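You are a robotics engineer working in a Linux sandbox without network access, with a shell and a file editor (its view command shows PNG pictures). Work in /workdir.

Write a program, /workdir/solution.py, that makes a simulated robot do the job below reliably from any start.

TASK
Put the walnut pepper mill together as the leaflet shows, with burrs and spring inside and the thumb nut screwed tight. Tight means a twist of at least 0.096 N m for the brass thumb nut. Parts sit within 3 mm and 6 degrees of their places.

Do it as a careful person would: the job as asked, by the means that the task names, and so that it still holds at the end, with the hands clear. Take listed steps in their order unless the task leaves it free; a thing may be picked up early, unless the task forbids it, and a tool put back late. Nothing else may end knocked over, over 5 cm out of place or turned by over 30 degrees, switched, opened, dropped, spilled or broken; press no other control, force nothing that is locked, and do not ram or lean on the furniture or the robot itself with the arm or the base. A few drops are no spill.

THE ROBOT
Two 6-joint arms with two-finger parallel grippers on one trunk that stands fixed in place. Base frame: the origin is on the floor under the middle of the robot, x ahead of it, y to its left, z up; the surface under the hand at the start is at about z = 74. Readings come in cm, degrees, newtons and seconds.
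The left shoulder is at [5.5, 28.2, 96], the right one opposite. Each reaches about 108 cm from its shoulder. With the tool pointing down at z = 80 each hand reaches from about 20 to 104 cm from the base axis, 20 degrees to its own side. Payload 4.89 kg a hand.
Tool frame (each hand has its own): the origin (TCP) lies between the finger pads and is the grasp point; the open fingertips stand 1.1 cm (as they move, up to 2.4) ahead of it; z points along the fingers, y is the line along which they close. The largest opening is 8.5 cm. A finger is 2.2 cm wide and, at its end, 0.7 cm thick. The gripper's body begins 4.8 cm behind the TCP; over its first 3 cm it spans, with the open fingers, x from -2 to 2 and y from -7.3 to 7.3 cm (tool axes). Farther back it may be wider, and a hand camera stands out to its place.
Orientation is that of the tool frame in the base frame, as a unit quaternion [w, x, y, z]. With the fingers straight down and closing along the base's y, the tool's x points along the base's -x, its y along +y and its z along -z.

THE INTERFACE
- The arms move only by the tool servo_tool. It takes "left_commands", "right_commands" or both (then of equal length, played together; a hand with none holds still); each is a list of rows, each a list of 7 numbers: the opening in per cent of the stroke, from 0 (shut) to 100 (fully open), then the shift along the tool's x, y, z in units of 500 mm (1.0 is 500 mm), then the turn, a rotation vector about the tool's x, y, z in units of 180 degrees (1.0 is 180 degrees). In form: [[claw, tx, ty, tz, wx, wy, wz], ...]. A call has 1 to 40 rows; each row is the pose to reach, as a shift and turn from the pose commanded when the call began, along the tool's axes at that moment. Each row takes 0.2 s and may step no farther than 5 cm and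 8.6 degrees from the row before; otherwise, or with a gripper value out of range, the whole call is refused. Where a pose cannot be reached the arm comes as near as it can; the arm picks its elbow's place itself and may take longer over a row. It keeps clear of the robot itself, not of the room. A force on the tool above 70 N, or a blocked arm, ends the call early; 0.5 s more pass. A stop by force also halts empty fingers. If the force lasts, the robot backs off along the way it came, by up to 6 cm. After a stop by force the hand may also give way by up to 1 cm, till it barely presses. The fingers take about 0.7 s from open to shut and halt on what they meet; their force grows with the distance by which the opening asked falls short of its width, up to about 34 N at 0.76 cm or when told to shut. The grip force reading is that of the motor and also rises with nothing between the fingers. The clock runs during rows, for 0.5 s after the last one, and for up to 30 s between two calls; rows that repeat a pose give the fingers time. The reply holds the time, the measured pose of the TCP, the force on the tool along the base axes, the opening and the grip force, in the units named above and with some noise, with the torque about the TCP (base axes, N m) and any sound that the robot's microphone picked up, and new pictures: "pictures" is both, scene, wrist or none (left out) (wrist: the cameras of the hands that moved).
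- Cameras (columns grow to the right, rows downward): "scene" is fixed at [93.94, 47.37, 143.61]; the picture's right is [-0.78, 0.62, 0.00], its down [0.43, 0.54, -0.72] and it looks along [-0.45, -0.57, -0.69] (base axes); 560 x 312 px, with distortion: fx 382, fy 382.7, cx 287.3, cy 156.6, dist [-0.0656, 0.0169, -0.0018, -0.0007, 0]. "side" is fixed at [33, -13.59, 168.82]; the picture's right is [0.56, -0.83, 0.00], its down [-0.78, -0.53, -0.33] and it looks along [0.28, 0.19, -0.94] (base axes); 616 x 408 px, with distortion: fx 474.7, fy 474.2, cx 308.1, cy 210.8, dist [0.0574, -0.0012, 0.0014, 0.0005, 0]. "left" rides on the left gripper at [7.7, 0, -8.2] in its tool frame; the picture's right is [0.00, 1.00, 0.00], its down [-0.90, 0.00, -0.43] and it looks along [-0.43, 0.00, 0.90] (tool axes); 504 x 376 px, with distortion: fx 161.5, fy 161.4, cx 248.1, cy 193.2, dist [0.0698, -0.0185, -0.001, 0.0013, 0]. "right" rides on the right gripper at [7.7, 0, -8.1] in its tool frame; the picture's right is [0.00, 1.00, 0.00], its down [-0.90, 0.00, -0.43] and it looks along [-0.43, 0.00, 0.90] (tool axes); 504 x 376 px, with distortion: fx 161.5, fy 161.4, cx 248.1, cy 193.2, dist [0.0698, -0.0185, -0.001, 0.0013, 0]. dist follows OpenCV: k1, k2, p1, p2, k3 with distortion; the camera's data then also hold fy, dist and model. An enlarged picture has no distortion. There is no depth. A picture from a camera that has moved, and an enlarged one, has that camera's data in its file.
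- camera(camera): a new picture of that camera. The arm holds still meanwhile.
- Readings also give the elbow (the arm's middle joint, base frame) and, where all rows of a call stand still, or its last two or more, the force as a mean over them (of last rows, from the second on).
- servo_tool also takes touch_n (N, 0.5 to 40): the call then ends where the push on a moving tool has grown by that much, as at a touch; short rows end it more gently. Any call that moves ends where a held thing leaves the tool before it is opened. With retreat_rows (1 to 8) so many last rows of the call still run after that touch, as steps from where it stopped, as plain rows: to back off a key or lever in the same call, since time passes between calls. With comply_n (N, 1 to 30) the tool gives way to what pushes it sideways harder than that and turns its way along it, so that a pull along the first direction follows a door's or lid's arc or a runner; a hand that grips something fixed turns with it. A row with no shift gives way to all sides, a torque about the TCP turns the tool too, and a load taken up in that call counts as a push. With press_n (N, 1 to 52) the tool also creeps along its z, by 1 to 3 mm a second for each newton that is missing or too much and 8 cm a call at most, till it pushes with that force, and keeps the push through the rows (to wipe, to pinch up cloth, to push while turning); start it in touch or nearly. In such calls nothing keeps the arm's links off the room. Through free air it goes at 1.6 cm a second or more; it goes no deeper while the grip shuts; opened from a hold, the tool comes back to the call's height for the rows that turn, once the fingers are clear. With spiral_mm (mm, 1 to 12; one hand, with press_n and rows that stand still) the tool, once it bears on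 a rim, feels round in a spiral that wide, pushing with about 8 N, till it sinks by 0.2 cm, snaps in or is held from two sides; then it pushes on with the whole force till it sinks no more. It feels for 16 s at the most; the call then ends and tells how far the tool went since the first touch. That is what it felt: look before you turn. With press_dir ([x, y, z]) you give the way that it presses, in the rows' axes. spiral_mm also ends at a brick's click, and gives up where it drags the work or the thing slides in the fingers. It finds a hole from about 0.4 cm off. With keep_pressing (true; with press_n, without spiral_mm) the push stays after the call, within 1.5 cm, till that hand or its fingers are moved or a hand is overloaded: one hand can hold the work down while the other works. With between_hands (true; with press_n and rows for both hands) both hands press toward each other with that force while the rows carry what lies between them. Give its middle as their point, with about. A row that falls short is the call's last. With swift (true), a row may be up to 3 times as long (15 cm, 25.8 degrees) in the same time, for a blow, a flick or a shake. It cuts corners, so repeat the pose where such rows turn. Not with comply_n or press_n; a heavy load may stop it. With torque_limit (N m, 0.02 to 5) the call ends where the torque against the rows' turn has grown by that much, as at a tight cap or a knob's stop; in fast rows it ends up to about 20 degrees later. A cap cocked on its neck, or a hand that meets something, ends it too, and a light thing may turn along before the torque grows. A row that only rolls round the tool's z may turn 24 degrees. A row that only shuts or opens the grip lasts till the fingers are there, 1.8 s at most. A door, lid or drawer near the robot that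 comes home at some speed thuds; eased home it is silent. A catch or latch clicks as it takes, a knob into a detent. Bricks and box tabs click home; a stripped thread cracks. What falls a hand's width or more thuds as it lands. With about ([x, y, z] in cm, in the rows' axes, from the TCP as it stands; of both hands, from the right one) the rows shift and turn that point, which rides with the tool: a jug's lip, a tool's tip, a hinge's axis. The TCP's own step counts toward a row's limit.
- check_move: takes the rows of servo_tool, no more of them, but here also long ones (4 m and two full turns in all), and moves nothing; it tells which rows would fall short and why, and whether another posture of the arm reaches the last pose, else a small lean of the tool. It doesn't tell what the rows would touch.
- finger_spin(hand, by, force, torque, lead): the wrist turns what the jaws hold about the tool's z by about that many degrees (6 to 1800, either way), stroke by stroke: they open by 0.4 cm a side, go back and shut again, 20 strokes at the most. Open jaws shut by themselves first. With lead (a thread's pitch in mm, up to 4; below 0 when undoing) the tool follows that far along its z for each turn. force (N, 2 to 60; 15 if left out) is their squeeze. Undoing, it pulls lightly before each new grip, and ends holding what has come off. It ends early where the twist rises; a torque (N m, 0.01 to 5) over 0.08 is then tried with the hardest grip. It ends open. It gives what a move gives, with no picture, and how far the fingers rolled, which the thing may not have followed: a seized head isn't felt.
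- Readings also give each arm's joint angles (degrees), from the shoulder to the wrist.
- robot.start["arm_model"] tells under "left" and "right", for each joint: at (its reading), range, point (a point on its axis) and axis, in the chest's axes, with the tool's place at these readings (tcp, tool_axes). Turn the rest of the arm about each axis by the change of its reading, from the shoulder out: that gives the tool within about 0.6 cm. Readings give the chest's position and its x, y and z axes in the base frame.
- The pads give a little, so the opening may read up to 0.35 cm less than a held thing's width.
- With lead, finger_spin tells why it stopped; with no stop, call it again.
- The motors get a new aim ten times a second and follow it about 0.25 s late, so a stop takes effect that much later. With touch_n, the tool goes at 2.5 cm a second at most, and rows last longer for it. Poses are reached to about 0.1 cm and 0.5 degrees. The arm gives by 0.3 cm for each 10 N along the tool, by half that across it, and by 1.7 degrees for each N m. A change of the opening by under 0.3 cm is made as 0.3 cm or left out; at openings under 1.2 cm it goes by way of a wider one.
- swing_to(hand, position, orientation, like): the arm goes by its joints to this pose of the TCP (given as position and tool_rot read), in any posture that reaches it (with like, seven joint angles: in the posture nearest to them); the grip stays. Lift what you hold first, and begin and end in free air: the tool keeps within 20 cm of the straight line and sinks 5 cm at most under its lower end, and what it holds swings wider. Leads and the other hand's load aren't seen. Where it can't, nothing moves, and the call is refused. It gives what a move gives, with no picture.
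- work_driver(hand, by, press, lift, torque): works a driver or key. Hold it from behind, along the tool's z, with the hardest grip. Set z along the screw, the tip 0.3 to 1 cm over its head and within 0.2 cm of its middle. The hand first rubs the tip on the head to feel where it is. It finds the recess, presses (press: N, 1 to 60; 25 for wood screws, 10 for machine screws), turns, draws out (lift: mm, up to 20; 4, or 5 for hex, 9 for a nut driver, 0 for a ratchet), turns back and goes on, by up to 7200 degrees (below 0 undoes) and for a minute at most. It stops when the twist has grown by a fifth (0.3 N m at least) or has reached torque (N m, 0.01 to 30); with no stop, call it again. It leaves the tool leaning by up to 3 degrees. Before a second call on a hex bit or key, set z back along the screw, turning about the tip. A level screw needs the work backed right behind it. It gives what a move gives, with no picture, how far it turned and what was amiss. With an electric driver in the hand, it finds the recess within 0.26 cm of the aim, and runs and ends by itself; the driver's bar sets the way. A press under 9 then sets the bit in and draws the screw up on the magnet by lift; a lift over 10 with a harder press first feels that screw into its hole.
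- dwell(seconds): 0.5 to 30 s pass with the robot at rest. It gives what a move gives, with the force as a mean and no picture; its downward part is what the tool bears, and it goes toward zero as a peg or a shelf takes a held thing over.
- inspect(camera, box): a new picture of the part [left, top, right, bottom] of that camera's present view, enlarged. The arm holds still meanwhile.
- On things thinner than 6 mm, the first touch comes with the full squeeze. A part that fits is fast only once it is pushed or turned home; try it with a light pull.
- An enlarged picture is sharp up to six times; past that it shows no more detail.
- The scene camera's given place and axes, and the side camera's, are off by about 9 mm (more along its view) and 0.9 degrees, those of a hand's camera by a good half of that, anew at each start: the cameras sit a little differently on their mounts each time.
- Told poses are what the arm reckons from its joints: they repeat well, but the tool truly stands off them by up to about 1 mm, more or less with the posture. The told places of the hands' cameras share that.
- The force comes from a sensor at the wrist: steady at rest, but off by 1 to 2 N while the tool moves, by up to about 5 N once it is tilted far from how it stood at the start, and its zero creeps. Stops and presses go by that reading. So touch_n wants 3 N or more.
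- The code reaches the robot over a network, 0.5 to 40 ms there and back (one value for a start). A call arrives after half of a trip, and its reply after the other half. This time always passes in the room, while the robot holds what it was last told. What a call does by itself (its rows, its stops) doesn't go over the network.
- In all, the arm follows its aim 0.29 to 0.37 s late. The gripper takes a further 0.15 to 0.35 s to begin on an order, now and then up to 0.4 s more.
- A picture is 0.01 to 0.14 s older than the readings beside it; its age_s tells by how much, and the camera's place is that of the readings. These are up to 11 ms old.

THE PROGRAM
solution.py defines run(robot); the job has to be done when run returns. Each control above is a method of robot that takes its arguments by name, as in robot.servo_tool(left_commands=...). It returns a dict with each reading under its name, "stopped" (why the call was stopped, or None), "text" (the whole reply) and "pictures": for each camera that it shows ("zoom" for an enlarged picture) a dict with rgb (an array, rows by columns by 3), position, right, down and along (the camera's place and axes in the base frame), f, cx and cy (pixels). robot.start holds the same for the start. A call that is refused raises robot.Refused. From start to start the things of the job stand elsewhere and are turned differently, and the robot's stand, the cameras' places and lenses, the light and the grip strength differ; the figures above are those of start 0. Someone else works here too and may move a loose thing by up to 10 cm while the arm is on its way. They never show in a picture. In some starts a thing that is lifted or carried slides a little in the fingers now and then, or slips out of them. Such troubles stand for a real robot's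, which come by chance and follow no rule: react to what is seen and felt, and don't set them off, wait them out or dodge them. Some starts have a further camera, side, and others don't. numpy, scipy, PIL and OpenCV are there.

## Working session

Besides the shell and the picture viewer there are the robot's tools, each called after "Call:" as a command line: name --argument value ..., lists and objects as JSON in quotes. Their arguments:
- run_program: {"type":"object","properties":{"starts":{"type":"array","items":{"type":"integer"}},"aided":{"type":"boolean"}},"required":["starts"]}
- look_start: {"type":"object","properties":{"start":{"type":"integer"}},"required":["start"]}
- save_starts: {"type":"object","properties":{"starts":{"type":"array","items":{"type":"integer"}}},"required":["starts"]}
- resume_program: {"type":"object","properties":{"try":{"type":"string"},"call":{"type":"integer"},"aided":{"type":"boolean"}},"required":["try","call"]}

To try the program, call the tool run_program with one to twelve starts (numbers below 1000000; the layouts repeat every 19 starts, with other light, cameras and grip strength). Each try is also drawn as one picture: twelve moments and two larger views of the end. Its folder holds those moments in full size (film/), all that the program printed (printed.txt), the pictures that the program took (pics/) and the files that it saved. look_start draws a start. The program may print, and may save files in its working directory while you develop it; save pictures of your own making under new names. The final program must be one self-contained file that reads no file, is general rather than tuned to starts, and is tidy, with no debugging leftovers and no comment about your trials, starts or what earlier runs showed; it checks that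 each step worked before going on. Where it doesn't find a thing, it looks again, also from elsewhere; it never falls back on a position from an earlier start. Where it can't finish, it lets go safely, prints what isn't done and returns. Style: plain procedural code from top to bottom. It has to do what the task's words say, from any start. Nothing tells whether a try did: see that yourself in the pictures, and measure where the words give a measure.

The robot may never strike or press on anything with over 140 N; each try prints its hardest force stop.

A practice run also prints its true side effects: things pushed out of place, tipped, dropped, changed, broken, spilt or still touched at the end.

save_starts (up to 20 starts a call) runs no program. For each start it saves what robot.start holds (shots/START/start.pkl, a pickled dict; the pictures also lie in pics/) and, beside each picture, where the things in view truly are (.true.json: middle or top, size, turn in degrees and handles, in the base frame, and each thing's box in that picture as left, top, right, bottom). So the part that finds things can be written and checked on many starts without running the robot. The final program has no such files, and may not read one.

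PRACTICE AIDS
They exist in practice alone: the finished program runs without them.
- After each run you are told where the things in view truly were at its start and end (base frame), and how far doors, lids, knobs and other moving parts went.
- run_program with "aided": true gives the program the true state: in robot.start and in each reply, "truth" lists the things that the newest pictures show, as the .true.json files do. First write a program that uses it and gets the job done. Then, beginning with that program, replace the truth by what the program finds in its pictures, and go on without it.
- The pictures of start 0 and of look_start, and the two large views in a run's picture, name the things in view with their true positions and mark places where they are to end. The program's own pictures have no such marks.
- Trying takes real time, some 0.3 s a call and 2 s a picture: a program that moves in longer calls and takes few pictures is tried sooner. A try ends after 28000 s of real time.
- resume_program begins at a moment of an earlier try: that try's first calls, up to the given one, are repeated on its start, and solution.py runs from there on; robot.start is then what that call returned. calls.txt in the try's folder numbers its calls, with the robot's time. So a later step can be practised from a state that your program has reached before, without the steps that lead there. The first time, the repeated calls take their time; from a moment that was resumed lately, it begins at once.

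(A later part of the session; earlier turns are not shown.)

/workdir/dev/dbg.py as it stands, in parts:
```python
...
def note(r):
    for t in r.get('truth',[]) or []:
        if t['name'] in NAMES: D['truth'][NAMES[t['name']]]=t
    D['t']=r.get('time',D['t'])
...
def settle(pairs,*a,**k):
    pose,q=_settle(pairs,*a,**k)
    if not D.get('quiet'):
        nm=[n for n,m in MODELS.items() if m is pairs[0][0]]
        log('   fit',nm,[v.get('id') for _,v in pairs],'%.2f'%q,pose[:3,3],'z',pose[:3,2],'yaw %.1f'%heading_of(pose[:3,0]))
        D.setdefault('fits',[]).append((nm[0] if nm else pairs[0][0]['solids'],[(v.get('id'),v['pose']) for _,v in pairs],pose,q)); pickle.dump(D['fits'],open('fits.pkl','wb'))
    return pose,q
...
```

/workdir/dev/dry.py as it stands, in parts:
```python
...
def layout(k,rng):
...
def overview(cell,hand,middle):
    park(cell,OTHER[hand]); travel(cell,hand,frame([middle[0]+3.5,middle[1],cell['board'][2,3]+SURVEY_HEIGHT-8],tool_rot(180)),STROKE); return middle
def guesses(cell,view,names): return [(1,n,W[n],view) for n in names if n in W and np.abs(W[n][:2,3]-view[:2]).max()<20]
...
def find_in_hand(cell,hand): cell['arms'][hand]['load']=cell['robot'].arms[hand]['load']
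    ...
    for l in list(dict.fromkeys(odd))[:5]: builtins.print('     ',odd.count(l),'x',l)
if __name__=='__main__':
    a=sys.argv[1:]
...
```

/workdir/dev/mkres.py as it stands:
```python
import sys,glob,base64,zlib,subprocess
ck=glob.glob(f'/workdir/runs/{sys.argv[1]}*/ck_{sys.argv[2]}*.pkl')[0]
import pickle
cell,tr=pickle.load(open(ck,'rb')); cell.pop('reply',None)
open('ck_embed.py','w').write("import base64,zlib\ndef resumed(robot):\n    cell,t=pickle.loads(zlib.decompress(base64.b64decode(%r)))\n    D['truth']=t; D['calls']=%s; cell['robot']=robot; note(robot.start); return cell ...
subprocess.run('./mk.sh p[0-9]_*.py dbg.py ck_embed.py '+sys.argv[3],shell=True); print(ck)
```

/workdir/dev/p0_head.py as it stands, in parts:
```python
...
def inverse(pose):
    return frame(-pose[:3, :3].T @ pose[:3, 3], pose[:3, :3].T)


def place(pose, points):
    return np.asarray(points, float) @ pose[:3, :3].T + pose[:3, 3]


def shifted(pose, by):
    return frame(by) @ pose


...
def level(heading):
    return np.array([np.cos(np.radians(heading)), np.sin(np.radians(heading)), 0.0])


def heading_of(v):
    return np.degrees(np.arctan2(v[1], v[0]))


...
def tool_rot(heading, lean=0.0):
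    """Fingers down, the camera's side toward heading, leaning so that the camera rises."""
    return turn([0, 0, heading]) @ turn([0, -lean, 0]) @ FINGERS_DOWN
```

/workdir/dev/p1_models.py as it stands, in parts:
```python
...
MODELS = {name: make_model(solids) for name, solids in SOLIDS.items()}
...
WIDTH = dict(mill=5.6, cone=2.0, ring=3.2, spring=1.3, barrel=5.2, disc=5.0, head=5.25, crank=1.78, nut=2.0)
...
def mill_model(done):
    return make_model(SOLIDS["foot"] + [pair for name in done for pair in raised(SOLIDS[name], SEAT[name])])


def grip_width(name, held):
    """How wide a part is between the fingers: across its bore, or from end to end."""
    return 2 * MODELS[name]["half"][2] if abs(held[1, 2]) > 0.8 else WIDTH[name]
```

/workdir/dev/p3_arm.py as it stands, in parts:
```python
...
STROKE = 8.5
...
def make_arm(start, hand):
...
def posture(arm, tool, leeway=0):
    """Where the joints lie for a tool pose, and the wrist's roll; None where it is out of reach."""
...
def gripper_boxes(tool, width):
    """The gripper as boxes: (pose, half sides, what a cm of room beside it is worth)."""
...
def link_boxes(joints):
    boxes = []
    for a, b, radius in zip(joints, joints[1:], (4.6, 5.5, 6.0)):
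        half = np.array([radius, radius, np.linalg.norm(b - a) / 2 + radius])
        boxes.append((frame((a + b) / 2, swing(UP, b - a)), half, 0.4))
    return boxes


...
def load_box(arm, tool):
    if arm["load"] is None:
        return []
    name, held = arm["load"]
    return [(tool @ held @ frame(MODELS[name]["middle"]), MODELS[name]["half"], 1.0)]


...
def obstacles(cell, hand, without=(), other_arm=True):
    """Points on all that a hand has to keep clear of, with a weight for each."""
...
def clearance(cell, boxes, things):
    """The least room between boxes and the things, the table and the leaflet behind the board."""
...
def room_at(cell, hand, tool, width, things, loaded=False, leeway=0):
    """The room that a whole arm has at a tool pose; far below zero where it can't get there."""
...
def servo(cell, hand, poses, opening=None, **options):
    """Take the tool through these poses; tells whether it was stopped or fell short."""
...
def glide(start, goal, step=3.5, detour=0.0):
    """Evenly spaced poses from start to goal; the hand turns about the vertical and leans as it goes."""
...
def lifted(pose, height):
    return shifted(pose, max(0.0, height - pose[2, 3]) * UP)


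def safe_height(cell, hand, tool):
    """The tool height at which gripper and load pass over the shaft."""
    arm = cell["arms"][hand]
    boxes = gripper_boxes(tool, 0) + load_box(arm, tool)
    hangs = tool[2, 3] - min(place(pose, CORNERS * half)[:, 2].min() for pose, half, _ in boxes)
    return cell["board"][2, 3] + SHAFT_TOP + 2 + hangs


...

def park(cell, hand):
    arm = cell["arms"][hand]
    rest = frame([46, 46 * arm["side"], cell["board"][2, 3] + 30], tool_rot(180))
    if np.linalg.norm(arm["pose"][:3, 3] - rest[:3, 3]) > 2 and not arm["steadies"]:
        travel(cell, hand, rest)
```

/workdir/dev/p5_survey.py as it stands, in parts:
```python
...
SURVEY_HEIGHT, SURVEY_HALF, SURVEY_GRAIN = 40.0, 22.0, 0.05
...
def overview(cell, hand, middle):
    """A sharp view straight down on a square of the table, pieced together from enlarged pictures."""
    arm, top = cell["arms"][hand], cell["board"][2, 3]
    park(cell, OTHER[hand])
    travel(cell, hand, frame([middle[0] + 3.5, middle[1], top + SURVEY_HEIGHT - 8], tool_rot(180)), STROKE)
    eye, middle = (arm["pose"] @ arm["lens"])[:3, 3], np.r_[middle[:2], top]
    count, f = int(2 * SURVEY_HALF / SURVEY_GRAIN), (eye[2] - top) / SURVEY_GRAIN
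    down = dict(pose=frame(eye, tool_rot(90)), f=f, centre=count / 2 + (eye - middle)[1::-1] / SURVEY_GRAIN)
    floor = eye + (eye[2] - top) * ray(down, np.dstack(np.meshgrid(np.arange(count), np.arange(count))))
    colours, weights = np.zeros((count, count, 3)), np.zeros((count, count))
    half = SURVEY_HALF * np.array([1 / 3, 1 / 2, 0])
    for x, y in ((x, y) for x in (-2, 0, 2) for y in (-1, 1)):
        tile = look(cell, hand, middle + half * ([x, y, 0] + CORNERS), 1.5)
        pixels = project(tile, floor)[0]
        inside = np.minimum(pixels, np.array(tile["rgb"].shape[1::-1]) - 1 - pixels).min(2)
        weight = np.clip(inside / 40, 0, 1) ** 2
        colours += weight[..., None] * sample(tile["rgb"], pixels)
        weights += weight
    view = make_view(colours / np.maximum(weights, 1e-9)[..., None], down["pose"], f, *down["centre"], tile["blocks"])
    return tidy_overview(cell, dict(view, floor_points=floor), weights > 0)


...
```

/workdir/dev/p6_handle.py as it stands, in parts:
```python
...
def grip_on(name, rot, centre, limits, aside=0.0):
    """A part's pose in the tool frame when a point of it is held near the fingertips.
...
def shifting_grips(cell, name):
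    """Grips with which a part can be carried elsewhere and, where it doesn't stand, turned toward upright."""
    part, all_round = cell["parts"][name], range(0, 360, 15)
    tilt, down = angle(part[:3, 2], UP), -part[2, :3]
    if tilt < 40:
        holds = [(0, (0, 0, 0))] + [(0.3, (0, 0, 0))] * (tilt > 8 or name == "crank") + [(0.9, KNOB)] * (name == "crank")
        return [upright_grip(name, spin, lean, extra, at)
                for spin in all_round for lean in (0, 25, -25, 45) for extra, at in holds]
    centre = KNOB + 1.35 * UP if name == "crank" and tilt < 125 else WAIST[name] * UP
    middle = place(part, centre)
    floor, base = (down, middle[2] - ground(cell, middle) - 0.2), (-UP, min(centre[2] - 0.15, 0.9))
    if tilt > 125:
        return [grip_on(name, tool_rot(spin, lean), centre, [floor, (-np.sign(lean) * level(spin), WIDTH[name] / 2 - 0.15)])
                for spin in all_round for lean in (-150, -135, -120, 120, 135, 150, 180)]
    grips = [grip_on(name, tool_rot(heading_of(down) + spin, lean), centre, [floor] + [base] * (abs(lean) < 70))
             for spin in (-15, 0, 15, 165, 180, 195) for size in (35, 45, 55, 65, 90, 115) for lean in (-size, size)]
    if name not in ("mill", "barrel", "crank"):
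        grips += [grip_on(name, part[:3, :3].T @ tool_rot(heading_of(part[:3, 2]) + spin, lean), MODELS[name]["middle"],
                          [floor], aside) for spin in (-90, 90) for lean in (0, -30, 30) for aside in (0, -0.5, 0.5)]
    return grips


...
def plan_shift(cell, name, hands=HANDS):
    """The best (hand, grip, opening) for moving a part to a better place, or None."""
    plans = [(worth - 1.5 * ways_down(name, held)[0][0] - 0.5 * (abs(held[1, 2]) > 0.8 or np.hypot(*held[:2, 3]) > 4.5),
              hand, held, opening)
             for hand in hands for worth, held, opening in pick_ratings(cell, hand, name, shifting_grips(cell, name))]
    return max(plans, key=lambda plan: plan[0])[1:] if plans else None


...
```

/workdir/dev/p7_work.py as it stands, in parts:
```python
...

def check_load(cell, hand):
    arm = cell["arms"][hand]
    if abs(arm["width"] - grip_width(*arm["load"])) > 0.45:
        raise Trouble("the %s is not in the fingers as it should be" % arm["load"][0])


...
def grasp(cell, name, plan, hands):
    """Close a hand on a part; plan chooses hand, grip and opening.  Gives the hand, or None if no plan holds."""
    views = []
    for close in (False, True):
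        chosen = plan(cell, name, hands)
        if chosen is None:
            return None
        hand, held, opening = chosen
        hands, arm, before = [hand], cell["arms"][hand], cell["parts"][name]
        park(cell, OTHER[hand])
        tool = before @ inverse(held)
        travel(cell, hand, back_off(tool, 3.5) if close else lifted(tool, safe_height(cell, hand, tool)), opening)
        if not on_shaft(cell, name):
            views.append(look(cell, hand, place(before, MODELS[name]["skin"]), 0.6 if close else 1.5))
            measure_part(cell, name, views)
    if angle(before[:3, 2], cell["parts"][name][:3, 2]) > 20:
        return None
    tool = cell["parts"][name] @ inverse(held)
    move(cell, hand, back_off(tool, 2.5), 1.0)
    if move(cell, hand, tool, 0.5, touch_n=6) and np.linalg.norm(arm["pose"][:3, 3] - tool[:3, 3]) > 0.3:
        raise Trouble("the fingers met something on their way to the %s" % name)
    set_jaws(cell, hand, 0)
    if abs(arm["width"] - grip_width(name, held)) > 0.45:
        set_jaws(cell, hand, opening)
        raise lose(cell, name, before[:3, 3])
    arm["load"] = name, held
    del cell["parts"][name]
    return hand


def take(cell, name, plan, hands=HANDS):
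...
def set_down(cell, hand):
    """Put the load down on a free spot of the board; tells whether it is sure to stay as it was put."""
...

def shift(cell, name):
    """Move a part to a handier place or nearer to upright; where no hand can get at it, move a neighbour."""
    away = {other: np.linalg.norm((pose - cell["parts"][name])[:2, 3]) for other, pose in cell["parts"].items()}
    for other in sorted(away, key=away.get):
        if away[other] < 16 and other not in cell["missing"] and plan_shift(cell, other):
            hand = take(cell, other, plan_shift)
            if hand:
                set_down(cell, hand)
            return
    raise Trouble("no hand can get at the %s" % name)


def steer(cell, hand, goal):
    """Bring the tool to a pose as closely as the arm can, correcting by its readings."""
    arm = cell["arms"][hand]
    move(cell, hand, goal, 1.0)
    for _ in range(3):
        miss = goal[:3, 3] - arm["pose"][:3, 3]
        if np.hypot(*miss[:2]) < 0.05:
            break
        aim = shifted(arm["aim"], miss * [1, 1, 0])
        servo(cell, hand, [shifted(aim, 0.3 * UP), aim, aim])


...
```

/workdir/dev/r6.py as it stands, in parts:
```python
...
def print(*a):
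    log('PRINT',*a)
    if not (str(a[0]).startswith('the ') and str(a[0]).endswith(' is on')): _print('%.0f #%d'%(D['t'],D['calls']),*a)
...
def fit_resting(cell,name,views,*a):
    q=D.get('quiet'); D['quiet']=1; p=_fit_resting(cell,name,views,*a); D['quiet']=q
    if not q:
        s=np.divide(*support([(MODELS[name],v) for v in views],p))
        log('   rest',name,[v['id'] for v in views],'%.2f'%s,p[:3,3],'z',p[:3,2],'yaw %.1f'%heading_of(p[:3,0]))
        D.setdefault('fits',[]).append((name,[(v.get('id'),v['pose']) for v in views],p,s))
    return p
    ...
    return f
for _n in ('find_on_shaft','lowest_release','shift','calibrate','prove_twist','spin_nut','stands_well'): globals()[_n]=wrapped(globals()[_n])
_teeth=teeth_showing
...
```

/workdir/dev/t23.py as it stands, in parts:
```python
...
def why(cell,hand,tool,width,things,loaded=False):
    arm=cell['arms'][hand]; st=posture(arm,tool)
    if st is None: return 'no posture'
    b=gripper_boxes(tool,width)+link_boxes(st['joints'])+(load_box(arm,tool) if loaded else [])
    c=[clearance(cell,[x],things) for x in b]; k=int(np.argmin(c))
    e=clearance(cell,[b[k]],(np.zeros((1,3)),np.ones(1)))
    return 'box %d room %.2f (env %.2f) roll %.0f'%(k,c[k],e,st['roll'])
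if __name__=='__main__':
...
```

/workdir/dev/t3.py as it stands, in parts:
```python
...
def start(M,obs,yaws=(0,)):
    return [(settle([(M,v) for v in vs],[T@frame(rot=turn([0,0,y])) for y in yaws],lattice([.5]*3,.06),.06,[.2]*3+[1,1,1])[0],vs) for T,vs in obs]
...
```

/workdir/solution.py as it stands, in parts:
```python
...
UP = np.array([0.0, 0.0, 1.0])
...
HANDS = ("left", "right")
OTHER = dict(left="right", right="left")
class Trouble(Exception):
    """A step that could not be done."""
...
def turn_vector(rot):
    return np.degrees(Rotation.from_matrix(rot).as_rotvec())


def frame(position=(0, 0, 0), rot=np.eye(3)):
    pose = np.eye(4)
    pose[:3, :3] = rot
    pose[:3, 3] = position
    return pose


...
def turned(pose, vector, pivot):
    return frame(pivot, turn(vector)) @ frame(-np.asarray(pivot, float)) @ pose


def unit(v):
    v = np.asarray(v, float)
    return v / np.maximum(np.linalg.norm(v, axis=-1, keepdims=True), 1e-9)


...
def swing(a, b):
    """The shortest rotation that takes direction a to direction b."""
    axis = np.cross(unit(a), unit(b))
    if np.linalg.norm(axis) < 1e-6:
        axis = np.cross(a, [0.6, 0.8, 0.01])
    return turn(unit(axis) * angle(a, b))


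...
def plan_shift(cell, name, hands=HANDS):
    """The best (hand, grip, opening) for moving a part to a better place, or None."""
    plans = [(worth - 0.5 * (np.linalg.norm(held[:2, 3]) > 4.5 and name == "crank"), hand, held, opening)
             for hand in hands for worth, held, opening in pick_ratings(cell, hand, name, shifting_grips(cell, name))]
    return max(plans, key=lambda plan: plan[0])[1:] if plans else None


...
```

```bash
cd /workdir/dev && python - <<'E'
s=open('dbg.py').read()
s=s.replace("nm=[n for n,m in MODELS.items() if m is pairs[0][0]]","nm=[n for n,m in MODELS.items() if m is pairs[0][0]]")
s=s.replace("append((nm[0] if nm else pairs[0][0]['solids'],","append((nm[0] if nm and nm[0]!='mill' else pairs[0][0]['solids'],")
open('dbg.py','w').write(s)
s=open('r6.py').read()
s=s.replace("append((name,[(v.get","append((name if name!='mill' else MODELS[name]['solids'],[(v.get")
s=s.replace("'stands_well')","'stands_well','thread','lower')")
open('r6.py','w').write(s)
s=open('mkres.py').read()
s=s.replace("note(robot.start); return cell","note(robot.start); MODELS['mill']=mill_model(cell['done']); return cell")
open('mkres.py','w').write(s)
E
export OMP_NUM_THREADS=1; (timeout 570 python dry.py "[5,11,12,18,1,3,7,9,13,15,17]" 0 0 0 > d1.txt 2>&1 &) ; timeout 570 python dry.py "[16,2,4,6,8,10,14]" 0 0 0 > d2.txt 2>&1; cat d1.txt d2.txt
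```

```text
5 5 PRINT the mill is put together | t 672 calls 221 cpu 91 moves nut nut slips 0
      1 x !! room -2.30 right [61.013 -0.492 77.334] nut w 2.0
      1 x !! room -1.90 right [61.013 -0.492 77.334] None w 3.2
11 11 PRINT not done: cone, ring, spring, barrel, disc, head, crank, nut | t 877 calls 394 cpu 303 moves mill nut nut nut nut nut nut nut nut nut nut nut nut nut nut nut nut nut nut nut nut nut nut nut nut nut nut nut nut slips 0
      1 x PRINT the left hand has no free way
      1 x PRINT the right hand has no free way
      1 x PRINT the cone could not be put on
      1 x PRINT not done: cone, ring, spring, barrel, disc, head, crank, nut
12 12 PRINT the mill is put together | t 601 calls 201 cpu 69 moves ring slips 0
18 18 PRINT the mill is put together | t 617 calls 201 cpu 57 moves barrel slips 0
16 16 PRINT not done: cone, ring, spring, barrel, disc, head, crank, nut | t 1124 calls 487 cpu 207 moves ring ring mill mill mill mill mill mill mill mill mill mill mill mill mill mill mill mill mill mill mill mill mill mill mill mill mill mill mill mill slips 0
      1 x PRINT the cone could not be put on
      1 x PRINT not done: cone, ring, spring, barrel, disc, head, crank, nut
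2 2 PRINT the mill is put together | t 552 calls 185 cpu 54 moves  slips 0
4 4 PRINT the mill is put together | t 579 calls 191 cpu 43 moves  slips 0
6 6 PRINT the mill is put together | t 553 calls 183 cpu 61 moves  slips 0
8 8 PRINT the mill is put together | t 572 calls 187 cpu 79 moves  slips 0
10 10 PRINT the mill is put together | t 594 calls 200 cpu 66 moves mill slips 0
14 14 PRINT the mill is put together | t 562 calls 185 cpu 54 moves  slips 0
```

```bash
cd /workdir/dev && cat > t25.py <<'E'
import sys
exec(open('dry.py').read().replace("__name__=='__main__'","False"))
def why(cell,hand,tool,width,things,loaded=False):
    arm=cell['arms'][hand]; st=posture(arm,tool)
    if st is None: return 'no posture'
    b=gripper_boxes(tool,width)+link_boxes(st['joints'])+(load_box(arm,tool) if loaded else [])
    c=[clearance(cell,[x],things) for x in b]; k=int(np.argmin(c))
    e=clearance(cell,[b[k]],(np.zeros((1,3)),np.ones(1)))
    return 'box %d room %.2f (env %.2f) roll %.0f'%(k,c[k],e,st['roll'])
def mk(k,seed=None):
    rng=np.random.default_rng(k if seed is None else seed); MODELS['mill']=mill_model([]); st,board,parts=layout(k,rng)
    return dict(arms={h:make_arm(st,h) for h in HANDS},parts=parts,board=board,done=[],missing={},crank_headings=[])
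if __name__=='__main__':
  for k in (11,16):
    cell=mk(k); p=cell['parts']['cone']; print=builtins.print
    print(k,'cone in board',place(inverse(cell['board']),place(p,MODELS['cone']['middle'])),'axis',p[:3,2], 'board',cell['board'][:3,3])
    print({n:np.round(place(inverse(cell['board']),q[:3,3])[:2],1) for n,q in cell['parts'].items()})
    hand='right' if p[1,3]<0 else 'left'
    pts,w=obstacles(cell,hand,['cone'],False)
    for held in shifting_grips(cell,'cone')[-18:]+[g for g in shifting_grips(cell,'cone') if (p@inverse(g))[2,2]<-.9][:12]:
        tool=p@inverse(held); print(tool[:3,3],tool[:3,2],tool[:3,1],why(cell,hand,tool,grip_width('cone',held)+.9,(pts,w)))
E
python t25.py; cat d1.txt | tail -12
```

```text
11 cone in board [-15.5    -9.9    -0.277] axis [ 0.679 -0.649 -0.342] board [75.8  3.  75.2]
{'mill': array([ 8.3, 15.8]), 'cone': array([-16. ,  -9.4]), 'ring': array([-15.2,   4.1]), 'spring': array([ 13.8, -13.2]), 'barrel': array([-2.3, 24.5]), 'disc': array([2.6, 0.7]), 'head': array([  5.7, -20.9]), 'crank': array([ -8.3, -24. ]), 'nut': array([-9.2, -2.3])}
[60.3   -6.9   76.509] [-0.  0. -1.] [-0.723  0.691 -0.   ] box 0 room -8.28 (env -8.28) roll 25
[60.646 -6.539 76.509] [-0.  0. -1.] [-0.723  0.691 -0.   ] box 0 room -8.28 (env -8.28) roll 25
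[59.954 -7.261 76.509] [-0.  0. -1.] [-0.723  0.691 -0.   ] box 0 room -8.28 (env -8.28) roll 26
[59.855 -7.365 76.561] [ 0.346  0.361 -0.866] [-0.723  0.691 -0.   ] box 0 room -5.35 (env -5.35) roll 28
[60.154 -7.052 76.561] [ 0.346  0.361 -0.866] [-0.723  0.691 -0.   ] box 0 room -8.35 (env -8.35) roll 28
[59.556 -7.678 76.561] [ 0.346  0.361 -0.866] [-0.723  0.691 -0.   ] box 0 room -5.35 (env -5.35) roll 28
[60.745 -6.435 76.561] [-0.346 -0.361 -0.866] [-0.723  0.691 -0.   ] box 0 room -8.35 (env -8.35) roll 19
[61.044 -6.122 76.561] [-0.346 -0.361 -0.866] [-0.723  0.691 -0.   ] box 0 room -8.35 (env -8.35) roll 18
[60.446 -6.748 76.561] [-0.346 -0.361 -0.866] [-0.723  0.691 -0.   ] box 1 room -7.67 (env -7.67) roll 19
[60.3   -6.9   76.509] [-0.  0. -1.] [ 0.723 -0.691  0.   ] box 5 room -8.28 (env -8.28) roll -155
[59.954 -7.261 76.509] [-0.  0. -1.] [ 0.723 -0.691  0.   ] box 5 room -8.28 (env -8.28) roll -154
[60.646 -6.539 76.509] [-0.  0. -1.] [ 0.723 -0.691  0.   ] box 5 room -8.28 (env -8.28) roll -155
[60.745 -6.435 76.561] [-0.346 -0.361 -0.866] [ 0.723 -0.691  0.   ] box 5 room -8.35 (env -8.35) roll -161
[60.446 -6.748 76.561] [-0.346 -0.361 -0.866] [ 0.723 -0.691  0.   ] box 6 room -7.67 (env -7.67) roll -161
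[61.044 -6.122 76.561] [-0.346 -0.361 -0.866] [ 0.723 -0.691  0.   ] box 5 room -8.35 (env -8.35) roll -162
[59.855 -7.365 76.561] [ 0.346  0.361 -0.866] [ 0.723 -0.691  0.   ] box 5 room -5.35 (env -5.35) roll -152
[59.556 -7.678 76.561] [ 0.346  0.361 -0.866] [ 0.723 -0.691  0.   ] box 5 room -5.35 (env -5.35) roll -152
[60.154 -7.052 76.561] [ 0.346  0.361 -0.866] [ 0.723 -0.691  0.   ] box 5 room -8.35 (env -8.35) roll -152
[60.764 -6.737 76.585] [-0.418  0.041 -0.908] [-0.604 -0.759  0.243] box 1 room -10.75 (env -10.75) roll 124
[60.329 -6.407 76.533] [-0.091 -0.237 -0.967] [-0.604 -0.759  0.243] box 0 room -11.00 (env -11.00) roll 116
[60.479 -7.071 76.66 ] [-0.247  0.236 -0.94 ] [-0.691 -0.723  0.   ] box 0 room -7.84 (env -7.84) roll 124
[60.084 -6.693 76.61 ] [ 0.063 -0.06  -0.996] [-0.691 -0.723  0.   ] box 0 room -7.23 (env -7.23) roll 113
[60.158 -7.371 76.585] [-0.06   0.415 -0.908] [-0.732 -0.637 -0.243] box 0 room -4.37 (env -4.37) roll 122
[59.809 -6.951 76.533] [ 0.233  0.102 -0.967] [-0.732 -0.637 -0.243] box 0 room -4.05 (env -4.05) roll 110
[60.764 -6.737 76.585] [-0.418  0.041 -0.908] [ 0.604  0.759 -0.243] box 6 room -10.75 (env -10.75) roll -56
[60.329 -6.407 76.533] [-0.091 -0.237 -0.967] [ 0.604  0.759 -0.243] box 5 room -11.00 (env -11.00) roll -64
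[60.479 -7.071 76.66 ] [-0.247  0.236 -0.94 ] [ 0.691  0.723 -0.   ] box 5 room -7.84 (env -7.84) roll -56
[60.084 -6.693 76.61 ] [ 0.063 -0.06  -0.996] [ 0.691  0.723 -0.   ] box 5 room -7.23 (env -7.23) roll -67
[60.158 -7.371 76.585] [-0.06   0.415 -0.908] [0.732 0.637 0.243] box 5 room -4.37 (env -4.37) roll -58
[59.809 -6.951 76.533] [ 0.233  0.102 -0.967] [0.732 0.637 0.243] box 5 room -4.05 (env -4.05) roll -70
16 cone in board [-15.     10.1    -0.201] axis [-0.408  0.913  0.   ] board [70.8 -2.  75.2]
{'mill': array([-3.5,  0. ]), 'cone': array([-14.7,   9.4]), 'ring': array([-5.3,  8.8]), 'spring': array([ 6.1, -7.4]), 'barrel': array([ 1. , 25.6]), 'disc': array([5.8, 0.4]), 'head': array([  3.9, -25.4]), 'crank': array([-13.7, -19.7]), 'nut': array([-11.6,  -9.6])}
[55.8    8.1   76.577] [-0. -0. -1.] [ 0.408 -0.913  0.   ] box 5 room -7.73 (env -7.73) roll -135
[55.344  7.896 76.577] [-0. -0. -1.] [ 0.408 -0.913  0.   ] box 5 room -7.73 (env -7.73) roll -134
[56.256  8.304 76.577] [-0. -0. -1.] [ 0.408 -0.913  0.   ] box 5 room -7.73 (env -7.73) roll -135
[56.388  8.363 76.629] [-0.456 -0.204 -0.866] [ 0.408 -0.913  0.   ] box 5 room -7.80 (env -7.80) roll -146
[55.992  8.186 76.629] [-0.456 -0.204 -0.866] [ 0.408 -0.913  0.   ] box 6 room -7.12 (env -7.12) roll -146
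[56.783  8.539 76.629] [-0.456 -0.204 -0.866] [ 0.408 -0.913  0.   ] box 5 room -7.80 (env -7.80) roll -146
[55.212  7.837 76.629] [ 0.456  0.204 -0.866] [ 0.408 -0.913  0.   ] box 5 room -4.80 (env -4.80) roll -128
[54.817  7.661 76.629] [ 0.456  0.204 -0.866] [ 0.408 -0.913  0.   ] box 5 room -4.80 (env -4.80) roll -128
[55.608  8.014 76.629] [ 0.456  0.204 -0.866] [ 0.408 -0.913  0.   ] box 5 room -7.80 (env -7.80) roll -129
[55.8    8.1   76.577] [-0.  0. -1.] [-0.408  0.913 -0.   ] box 0 room -7.73 (env -7.73) roll 45
[56.256  8.304 76.577] [-0.  0. -1.] [-0.408  0.913 -0.   ] box 0 room -7.73 (env -7.73) roll 45
[55.344  7.896 76.577] [-0.  0. -1.] [-0.408  0.913 -0.   ] box 0 room -7.73 (env -7.73) roll 46
[55.212  7.837 76.629] [ 0.456  0.204 -0.866] [-0.408  0.913 -0.   ] box 0 room -4.80 (env -4.80) roll 52
[55.608  8.014 76.629] [ 0.456  0.204 -0.866] [-0.408  0.913 -0.   ] box 0 room -7.80 (env -7.80) roll 51
[54.817  7.661 76.629] [ 0.456  0.204 -0.866] [-0.408  0.913 -0.   ] box 0 room -4.80 (env -4.80) roll 52
[56.388  8.363 76.629] [-0.456 -0.204 -0.866] [-0.408  0.913 -0.   ] box 0 room -7.80 (env -7.80) roll 34
[56.783  8.539 76.629] [-0.456 -0.204 -0.866] [-0.408  0.913 -0.   ] box 0 room -7.80 (env -7.80) roll 34
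[55.992  8.186 76.629] [-0.456 -0.204 -0.866] [-0.408  0.913 -0.   ] box 1 room -7.12 (env -7.12) roll 34
[55.519  7.755 76.484] [ 0.236  0.106 -0.966] [0.882 0.394 0.259] box 5 room -4.68 (env -4.68) roll -40
[55.316  9.182 76.646] [ 0.173 -0.386 -0.906] [ 0.913  0.408 -0.   ] box 5 room -7.81 (env -7.81) roll -51
[55.882  7.917 76.564] [-0. -0. -1.] [ 0.913  0.408 -0.   ] box 5 room -7.67 (env -7.67) roll -44
[56.101  7.426 76.646] [-0.173  0.386 -0.906] [ 0.913  0.408 -0.   ] box 5 room -7.81 (env -7.81) roll -35
[56.245  8.08  76.484] [-0.236 -0.106 -0.966] [ 0.882  0.394 -0.259] box 5 room -12.07 (env -12.07) roll -50
[55.519  7.755 76.484] [ 0.236  0.106 -0.966] [-0.882 -0.394 -0.259] box 0 room -4.68 (env -4.68) roll 140
[55.316  9.182 76.646] [ 0.173 -0.386 -0.906] [-0.913 -0.408 -0.   ] box 0 room -7.81 (env -7.81) roll 129
[55.882  7.917 76.564] [ 0.  0. -1.] [-0.913 -0.408 -0.   ] box 0 room -7.67 (env -7.67) roll 136
[56.101  7.426 76.646] [-0.173  0.386 -0.906] [-0.913 -0.408 -0.   ] box 0 room -7.81 (env -7.81) roll 145
[56.245  8.08  76.484] [-0.236 -0.106 -0.966] [-0.882 -0.394  0.259] box 0 room -12.07 (env -12.07) roll 130
[55.8    8.1   76.577] [-0. -0. -1.] [ 0.408 -0.913  0.   ] box 5 room -7.73 (env -7.73) roll -135
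[55.344  7.896 76.577] [-0. -0. -1.] [ 0.408 -0.913  0.   ] box 5 room -7.73 (env -7.73) roll -134
5 5 PRINT the mill is put together | t 672 calls 221 cpu 91 moves nut nut slips 0
      1 x !! room -2.30 right [61.013 -0.492 77.334] nut w 2.0
      1 x !! room -1.90 right [61.013 -0.492 77.334] None w 3.2
11 11 PRINT not done: cone, ring, spring, barrel, disc, head, crank, nut | t 877 calls 394 cpu 303 moves mill nut nut nut nut nut nut nut nut nut nut nut nut nut nut nut nut nut nut nut nut nut nut nut nut nut nut nut nut slips 0
      1 x PRINT the left hand has no free way
      1 x PRINT the right hand has no free way
      1 x PRINT the cone could not be put on
      1 x PRINT not done: cone, ring, spring, barrel, disc, head, crank, nut
12 12 PRINT the mill is put together | t 601 calls 201 cpu 69 moves ring slips 0
18 18 PRINT the mill is put together | t 617 calls 201 cpu 57 moves barrel slips 0
```

```bash
cd /workdir/dev && python - <<'E'
def rep(f,a,b):
    s=open(f).read(); assert s.count(a)==1,(f,a,s.count(a)); open(f,'w').write(s.replace(a,b))
rep('p1_models.py','''def grip_width(name, held):
    """How wide a part is between the fingers: across its bore, or from end to end."""
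    return 2 * MODELS[name]["half"][2] if abs(held[1, 2]) > 0.8 else WIDTH[name]
''','''def askew(held):
    """Whether the fingers close on a part otherwise than across its bore."""
    return abs(held[1, 2]) > 0.3


def grip_width(name, held):
    return np.ptp(MODELS[name]["edges"][:, :3] @ held[1, :3]) if askew(held) else WIDTH[name]


def width_fits(name, held, width):
    """Whether the fingers' opening is that of a part; one that is taken askew may turn between them."""
    expected = grip_width(name, held)
    return (0.6 if askew(held) else expected - 0.45) < width < expected + 0.45
''')
rep('p6_handle.py','''        grips += [grip_on(name, part[:3, :3].T @ tool_rot(heading_of(part[:3, 2]) + spin, lean), MODELS[name]["middle"],
                          [floor], aside) for spin in (-90, 90) for lean in (0, -30, 30) for aside in (0, -0.5, 0.5)]
''','''        headings = [heading_of(axis) + spin for axis in (down @ part[:3, :3].T + part[:3, 2], cell["board"][:3, 0]) for spin in range(0, 360, 90)]
        grips += [grip_on(name, part[:3, :3].T @ tool_rot(heading, lean), MODELS[name]["middle"], [floor], aside)
                  for heading in headings for lean in (0, -25, 25) for aside in (0, -0.4, 0.4)]
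'''.replace("down @ part[:3, :3].T + part[:3, 2]","part[:3, 2]"))
rep('p6_handle.py',"0.5 * (abs(held[1, 2]) > 0.8 or np.hypot(*held[:2, 3]) > 4.5)","0.5 * (askew(held) or np.hypot(*held[:2, 3]) > 4.5)")
rep('p7_work.py','''    if abs(arm["width"] - grip_width(*arm["load"])) > 0.45:''','''    if not width_fits(*arm["load"], arm["width"]):''')
rep('p7_work.py','''    if abs(arm["width"] - grip_width(name, held)) > 0.45:''','''    if not width_fits(name, held, arm["width"]):''')
rep('p7_work.py','''        check_load(cell, hand)
        find_in_hand(cell, hand)
    return hand''','''        check_load(cell, hand)
        if not askew(cell["arms"][hand]["load"][1]):
            find_in_hand(cell, hand)
    return hand''')
E
sed -i 's/^if __name__==.__main__.:$/if __name__=="__main__":/' t25.py; export OMP_NUM_THREADS=1; (timeout 300 python dry.py "[16]" 0 1 0 > d2.txt 2>&1 &) ;timeout 300 python dry.py "[11]" 0 1 0 | head -30; head -20 d2.txt; tail -n +13 d1.txt
```

```text
   34 took mill left tilt 0 lean 45
   35 PRINT the left hand has no free way
   43 PRINT the right hand has no free way
   58 put mill [68.8 13.  75.2] tilt 0 -> 0
   78 took cone right tilt 110 lean 25
   94 put cone [66.668 -8.211 76.186] tilt 91 -> 92
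  111 took cone right tilt 92 lean 47
  130 put cone [70.8 -7.  75.2] tilt 0 -> 0
  152 took cone left tilt 0 lean 27
  183 seated cone from 0.8
  190 PRINT the cone is on
  203 took ring left tilt 24 lean 4
  231 seated ring from 0.85
  238 PRINT the ring is on
  259 took spring right tilt 0 lean 28
  260 PRINT the right hand has no free way
  273 PRINT the left hand has no free way
  286 put spring [66.8  -9.   75.15] tilt 0 -> 0
  305 took spring left tilt 0 lean 27
  331 seated spring from 0.0
  338 PRINT the spring is on
  351 took barrel left tilt 0 lean 0
  376 seated barrel from 0.0
  383 PRINT the barrel is on
  395 took disc left tilt 0 lean 0
  416 seated disc from 0.4
  423 PRINT the disc is on
  440 took head right tilt 0 lean 27
  463 seated head from 0.0
  470 PRINT the head is on
   31 took cone left tilt 90 lean 25
   46 put cone [61.856 15.202 76.188] tilt 92 -> 92
   65 took cone left tilt 92 lean 57
   84 put cone [75.8 10.  75.2] tilt 0 -> 0
  102 took cone left tilt 0 lean 28
  134 seated cone from 0.8
  141 PRINT the cone is on
  153 took ring left tilt 0 lean 28
  179 seated ring from 0.85
  186 PRINT the ring is on
  204 took spring right tilt 0 lean 27
  228 seated spring from 0.0
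  236 PRINT the spring is on
  251 took barrel left tilt 0 lean 0
  277 seated barrel from 0.0
  284 PRINT the barrel is on
  302 took disc right tilt 0 lean 0
  324 seated disc from 0.4
  331 PRINT the disc is on
  343 took head right tilt 0 lean 0
```

```bash
cd /workdir/dev && cat > t26.py <<'E'
exec(open('t25.py').read().replace('__name__=="__main__"',"False"))
_travel=travel
def travel(cell,hand,goal,opening=None):
    try: return _travel(cell,hand,goal,opening)
    except Trouble as e:
        P=builtins.print
        arm=cell['arms'][hand]; start,things=arm['aim'],obstacles(cell,hand); width=max(arm['width'],opening or 0)
        lowest=max(safe_height(cell,hand,start),safe_height(cell,hand,goal))
        P('FAIL',hand,'start',start[:3,3],start[:3,2],'%.0f'%heading_of(start[:3,0]),'goal',goal[:3,3],goal[:3,2],'%.0f'%heading_of(goal[:3,0]),'other',cell['arms'][OTHER[hand]]['pose'][:3,3],'lowest',lowest)
        inward=[-8*level(heading_of(p[:3,3]-arm['base'])) for p in (start,goal)]
        for extra,draw_in,detour in itertools.product((0,),(0,1),(0,360)):
            up,over=lifted(start,lowest+extra),lifted(goal,lowest+extra)
            first,second=shifted(up,draw_in*inward[0]),shifted(over,draw_in*inward[1])
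            way=glide(up,first)[:3*draw_in]+glide(first,second,detour=detour)+glide(second,over)+glide(over,goal,1.0)
            bad=[(k,p) for k,p in enumerate(way) if room_at(cell,hand,p,width,things,True,4)<.1]
            P('  ',draw_in,detour,'n',len(way),'bad',[k for k,_ in bad][:30],*([bad[0][1][:3,3],why(cell,hand,bad[0][1],width,things,True)] if bad else []))
        S['fails']=S.get('fails',0)+1
        if S['fails']>=int(sys.argv[4]): os._exit(0)
        raise
dry(int(sys.argv[1])%19,int(sys.argv[1]),float(sys.argv[2]),False,int(sys.argv[3]))
E
OMP_NUM_THREADS=1 timeout 300 python -u t26.py 11 0 0 4; tail -n +13 d1.txt
```

```text
FAIL left start [84.246 19.487 80.048] [-0.147 -0.692 -0.707] -102 goal [70.262 -9.451 79.048] [ 0.542  0.455 -0.707] 40 other [ 46.  -46.  105.2] lowest 94.34771439542929
   0 0 n 39 bad [11, 12, 13] [76.618  3.702 94.348] no posture
   0 360 n 51 bad [3, 4, 5, 6, 7, 8, 9, 10, 11, 12, 13, 14, 15, 16, 17, 18, 19, 20, 21, 22, 23, 24, 25, 26, 27] [82.601 16.082 94.348] no posture
   1 0 n 44 bad [14, 15, 16] [69.717  7.434 94.348] no posture
   1 360 n 56 bad [12, 13, 14, 15, 16, 17, 18, 19, 20, 21, 22, 23, 24, 25] [72.869 14.007 94.348] no posture
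FAIL right start [ 46.  -46.  105.2] [ 0.  0. -1.] 180 goal [ 73.3  19.  107.2] [ 0.  0. -1.] 180 other [ 46.   46.  105.2] lowest 94.4
   0 0 n 23 bad [18, 19, 20, 21, 22] [ 70.7   12.81 107.01] no posture
   0 360 n 23 bad [18, 19, 20, 21, 22] [ 70.7   12.81 107.01] no posture
   1 0 n 26 bad [22, 23, 24, 25] [ 69.349  15.418 107.2  ] no posture
   1 360 n 26 bad [22, 23, 24, 25] [ 69.349  15.418 107.2  ] no posture
FAIL right start [ 89.269 -10.177  81.003] [ 0.461 -0.032 -0.887] -4 goal [76.467  6.61  95.303] [-0.08   0.455 -0.887] 100 other [ 46.   46.  105.2] lowest 95.30250000583823
   0 0 n 19 bad [1, 2, 3] [87.763 -8.202 95.303] no posture
   0 360 n 42 bad [10, 11, 12, 13, 14, 15, 16, 17, 18, 19, 20, 21, 22, 23, 24, 25, 26, 27, 28, 29, 30, 31, 32, 33, 34] [85.748 -5.561 95.303] no posture
   1 0 n 24 bad [4, 5, 6] [ 80.395 -11.257  95.303] no posture
   1 360 n 47 bad [19, 20, 21, 22, 23, 24, 25, 26, 27, 28, 29, 30, 31] [76.733 -6.616 95.303] no posture
FAIL left start [ 73.3  19.  107.2] [ 0.  0. -1.] 180 goal [ 73.3 -13.  107.2] [ 0.  0. -1.] 180 other [ 46.  -46.  105.2] lowest 94.4
   0 0 n 12 bad [8, 9, 10, 11] [ 73.3  -9.8 107.2] no posture
   0 360 n 12 bad [8, 9, 10, 11] [ 73.3  -9.8 107.2] no posture
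   1 0 n 16 bad [13, 14, 15] [ 71.235 -11.313 107.2  ] no posture
   1 360 n 16 bad [13, 14, 15] [ 71.235 -11.313 107.2  ] no posture
```

```bash
cd /workdir/dev && cat > rp.py <<'E'
def rep(f,a,b):
    s=open(f).read(); assert s.count(a)==1,(f,a,s.count(a)); open(f,'w').write(s.replace(a,b))
def between(f,a,b,new):
    s=open(f).read(); i=s.index(a); j=s.index(b,i) if b else len(s); open(f,'w').write(s[:i]+new+s[j:])
E
python - <<'E'
from rp import *
between('p3_arm.py','def travel(','def park(','''def eased(arm, tool, share):
    """A tool pose that is, by a share, stood up and drawn toward the middle of the arm's reach."""
    to_middle = ([58, 18 * arm["side"], 0] - tool[:3, 3]) * [1, 1, 0]
    stood_up = turned(tool, share * turn_vector(swing(tool[:3, 2], -UP)), tool[:3, 3])
    return shifted(stood_up, share * min(np.linalg.norm(to_middle), 12) * unit(to_middle))


def travel(cell, hand, goal, opening=None):
    """Go up, across and, feeling the way, down to a pose in free air, on a way that is checked first."""
    arm = cell["arms"][hand]
    start, things = arm["aim"], obstacles(cell, hand)
    width = max(arm["width"], opening or 0)
    lowest = max(safe_height(cell, hand, start), safe_height(cell, hand, goal))
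    for share, extra, detour in itertools.product((0, 0.5, 1), (0, 7), (0, 360)):
        up, over = lifted(start, lowest + extra), lifted(goal, lowest + extra)
        first, second = eased(arm, up, share), eased(arm, over, share)
        across = glide(first, second, detour=detour)
        if share:
            across = glide(up, first) + across + glide(second, over)
        down = glide(over, goal, 1.0)
        stances = [posture(arm, pose, 4) for pose in across + down]
        if None in stances or np.abs(np.diff([stance["roll"] for stance in stances])).max() > 90:
            continue
        needed = min(0.1, room_at(cell, hand, up, width, things, True, 4) - 0.05)
        if all(room_at(cell, hand, pose, width, things, True, 4) > needed for pose in across + down):
            if up[2, 3] > start[2, 3] + 0.1 and servo(cell, hand, glide(start, up, 1.5)) or \\
                    servo(cell, hand, across, opening) or \\
                    over[2, 3] > goal[2, 3] + 0.05 and servo(cell, hand, down + [goal], touch_n=10):
                raise Trouble("the %s hand was stopped on its way" % hand)
            return
    raise Trouble("the %s hand has no free way" % hand)


''')
rep('p5_survey.py','''    travel(cell, hand, frame([middle[0] + 3.5, middle[1], top + SURVEY_HEIGHT - 8], tool_rot(180)), STROKE)
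''','''    stand = frame([middle[0] + 3.5, middle[1], top + SURVEY_HEIGHT - 8], tool_rot(180))
    while posture(arm, stand) is None:
        stand = eased(arm, stand, 0.2)
    travel(cell, hand, stand, STROKE)
''')
between('p7_work.py','def shift(cell, name):','def steer(','''def shift(cell, name):
    """Move a part to a handier place or nearer to upright; where no hand can get at it, move what is in the way."""
    parts = cell["parts"]
    near = sorted(parts.keys() - cell["missing"].keys(), key=lambda each: np.linalg.norm((parts[each] - parts[name])[:2, 3]))
    for count, other in itertools.product((1, 3), near[:4]):
        rest = {each: pose for each, pose in parts.items() if each == name or each not in [other, *near[:count]]}
        if plan_shift(dict(cell, parts=rest), name) and plan_shift(cell, other):
            hand = take(cell, other, plan_shift)
            if hand:
                set_down(cell, hand)
            return
    raise Trouble("no hand can get at the %s" % name)


''')
s=open('dry.py').read()
s=s.replace("""    park(cell,OTHER[hand]); travel(cell,hand,frame([middle[0]+3.5,middle[1],cell['board'][2,3]+SURVEY_HEIGHT-8],tool_rot(180)),STROKE); return middle""","""    park(cell,OTHER[hand]); stand=frame([middle[0]+3.5,middle[1],cell['board'][2,3]+SURVEY_HEIGHT-8],tool_rot(180))
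    while posture(cell['arms'][hand],stand) is None: stand=eased(cell['arms'][hand],stand,.2)
    travel(cell,hand,stand,STROKE); return middle""")
open('dry.py','w').write(s)
E
sed -i 's/^        inward=.*$//; s/first,second=shifted(up,draw_in\*inward\[0\]),shifted(over,draw_in\*inward\[1\])/first,second=eased(arm,up,draw_in),eased(arm,over,draw_in)/; s/glide(up,first)\[:3\*draw_in\]/glide(up,first)/' t26.py
./mk.sh p[0-9]_*.py dbg.py r6.py; python -c "import ast;ast.parse(open('../solution.py').read())"
export OMP_NUM_THREADS=1; (nohup python dry.py "[11,1,3,7,9,13,15,17]" 0 0 0 > d1.txt 2>&1; nohup python dry.py "range(100,112)" 0.06 0 3 > d3.txt 2>&1 ) > /dev/null 2>&1 &
sleep 1
```

```text
(no output)
```

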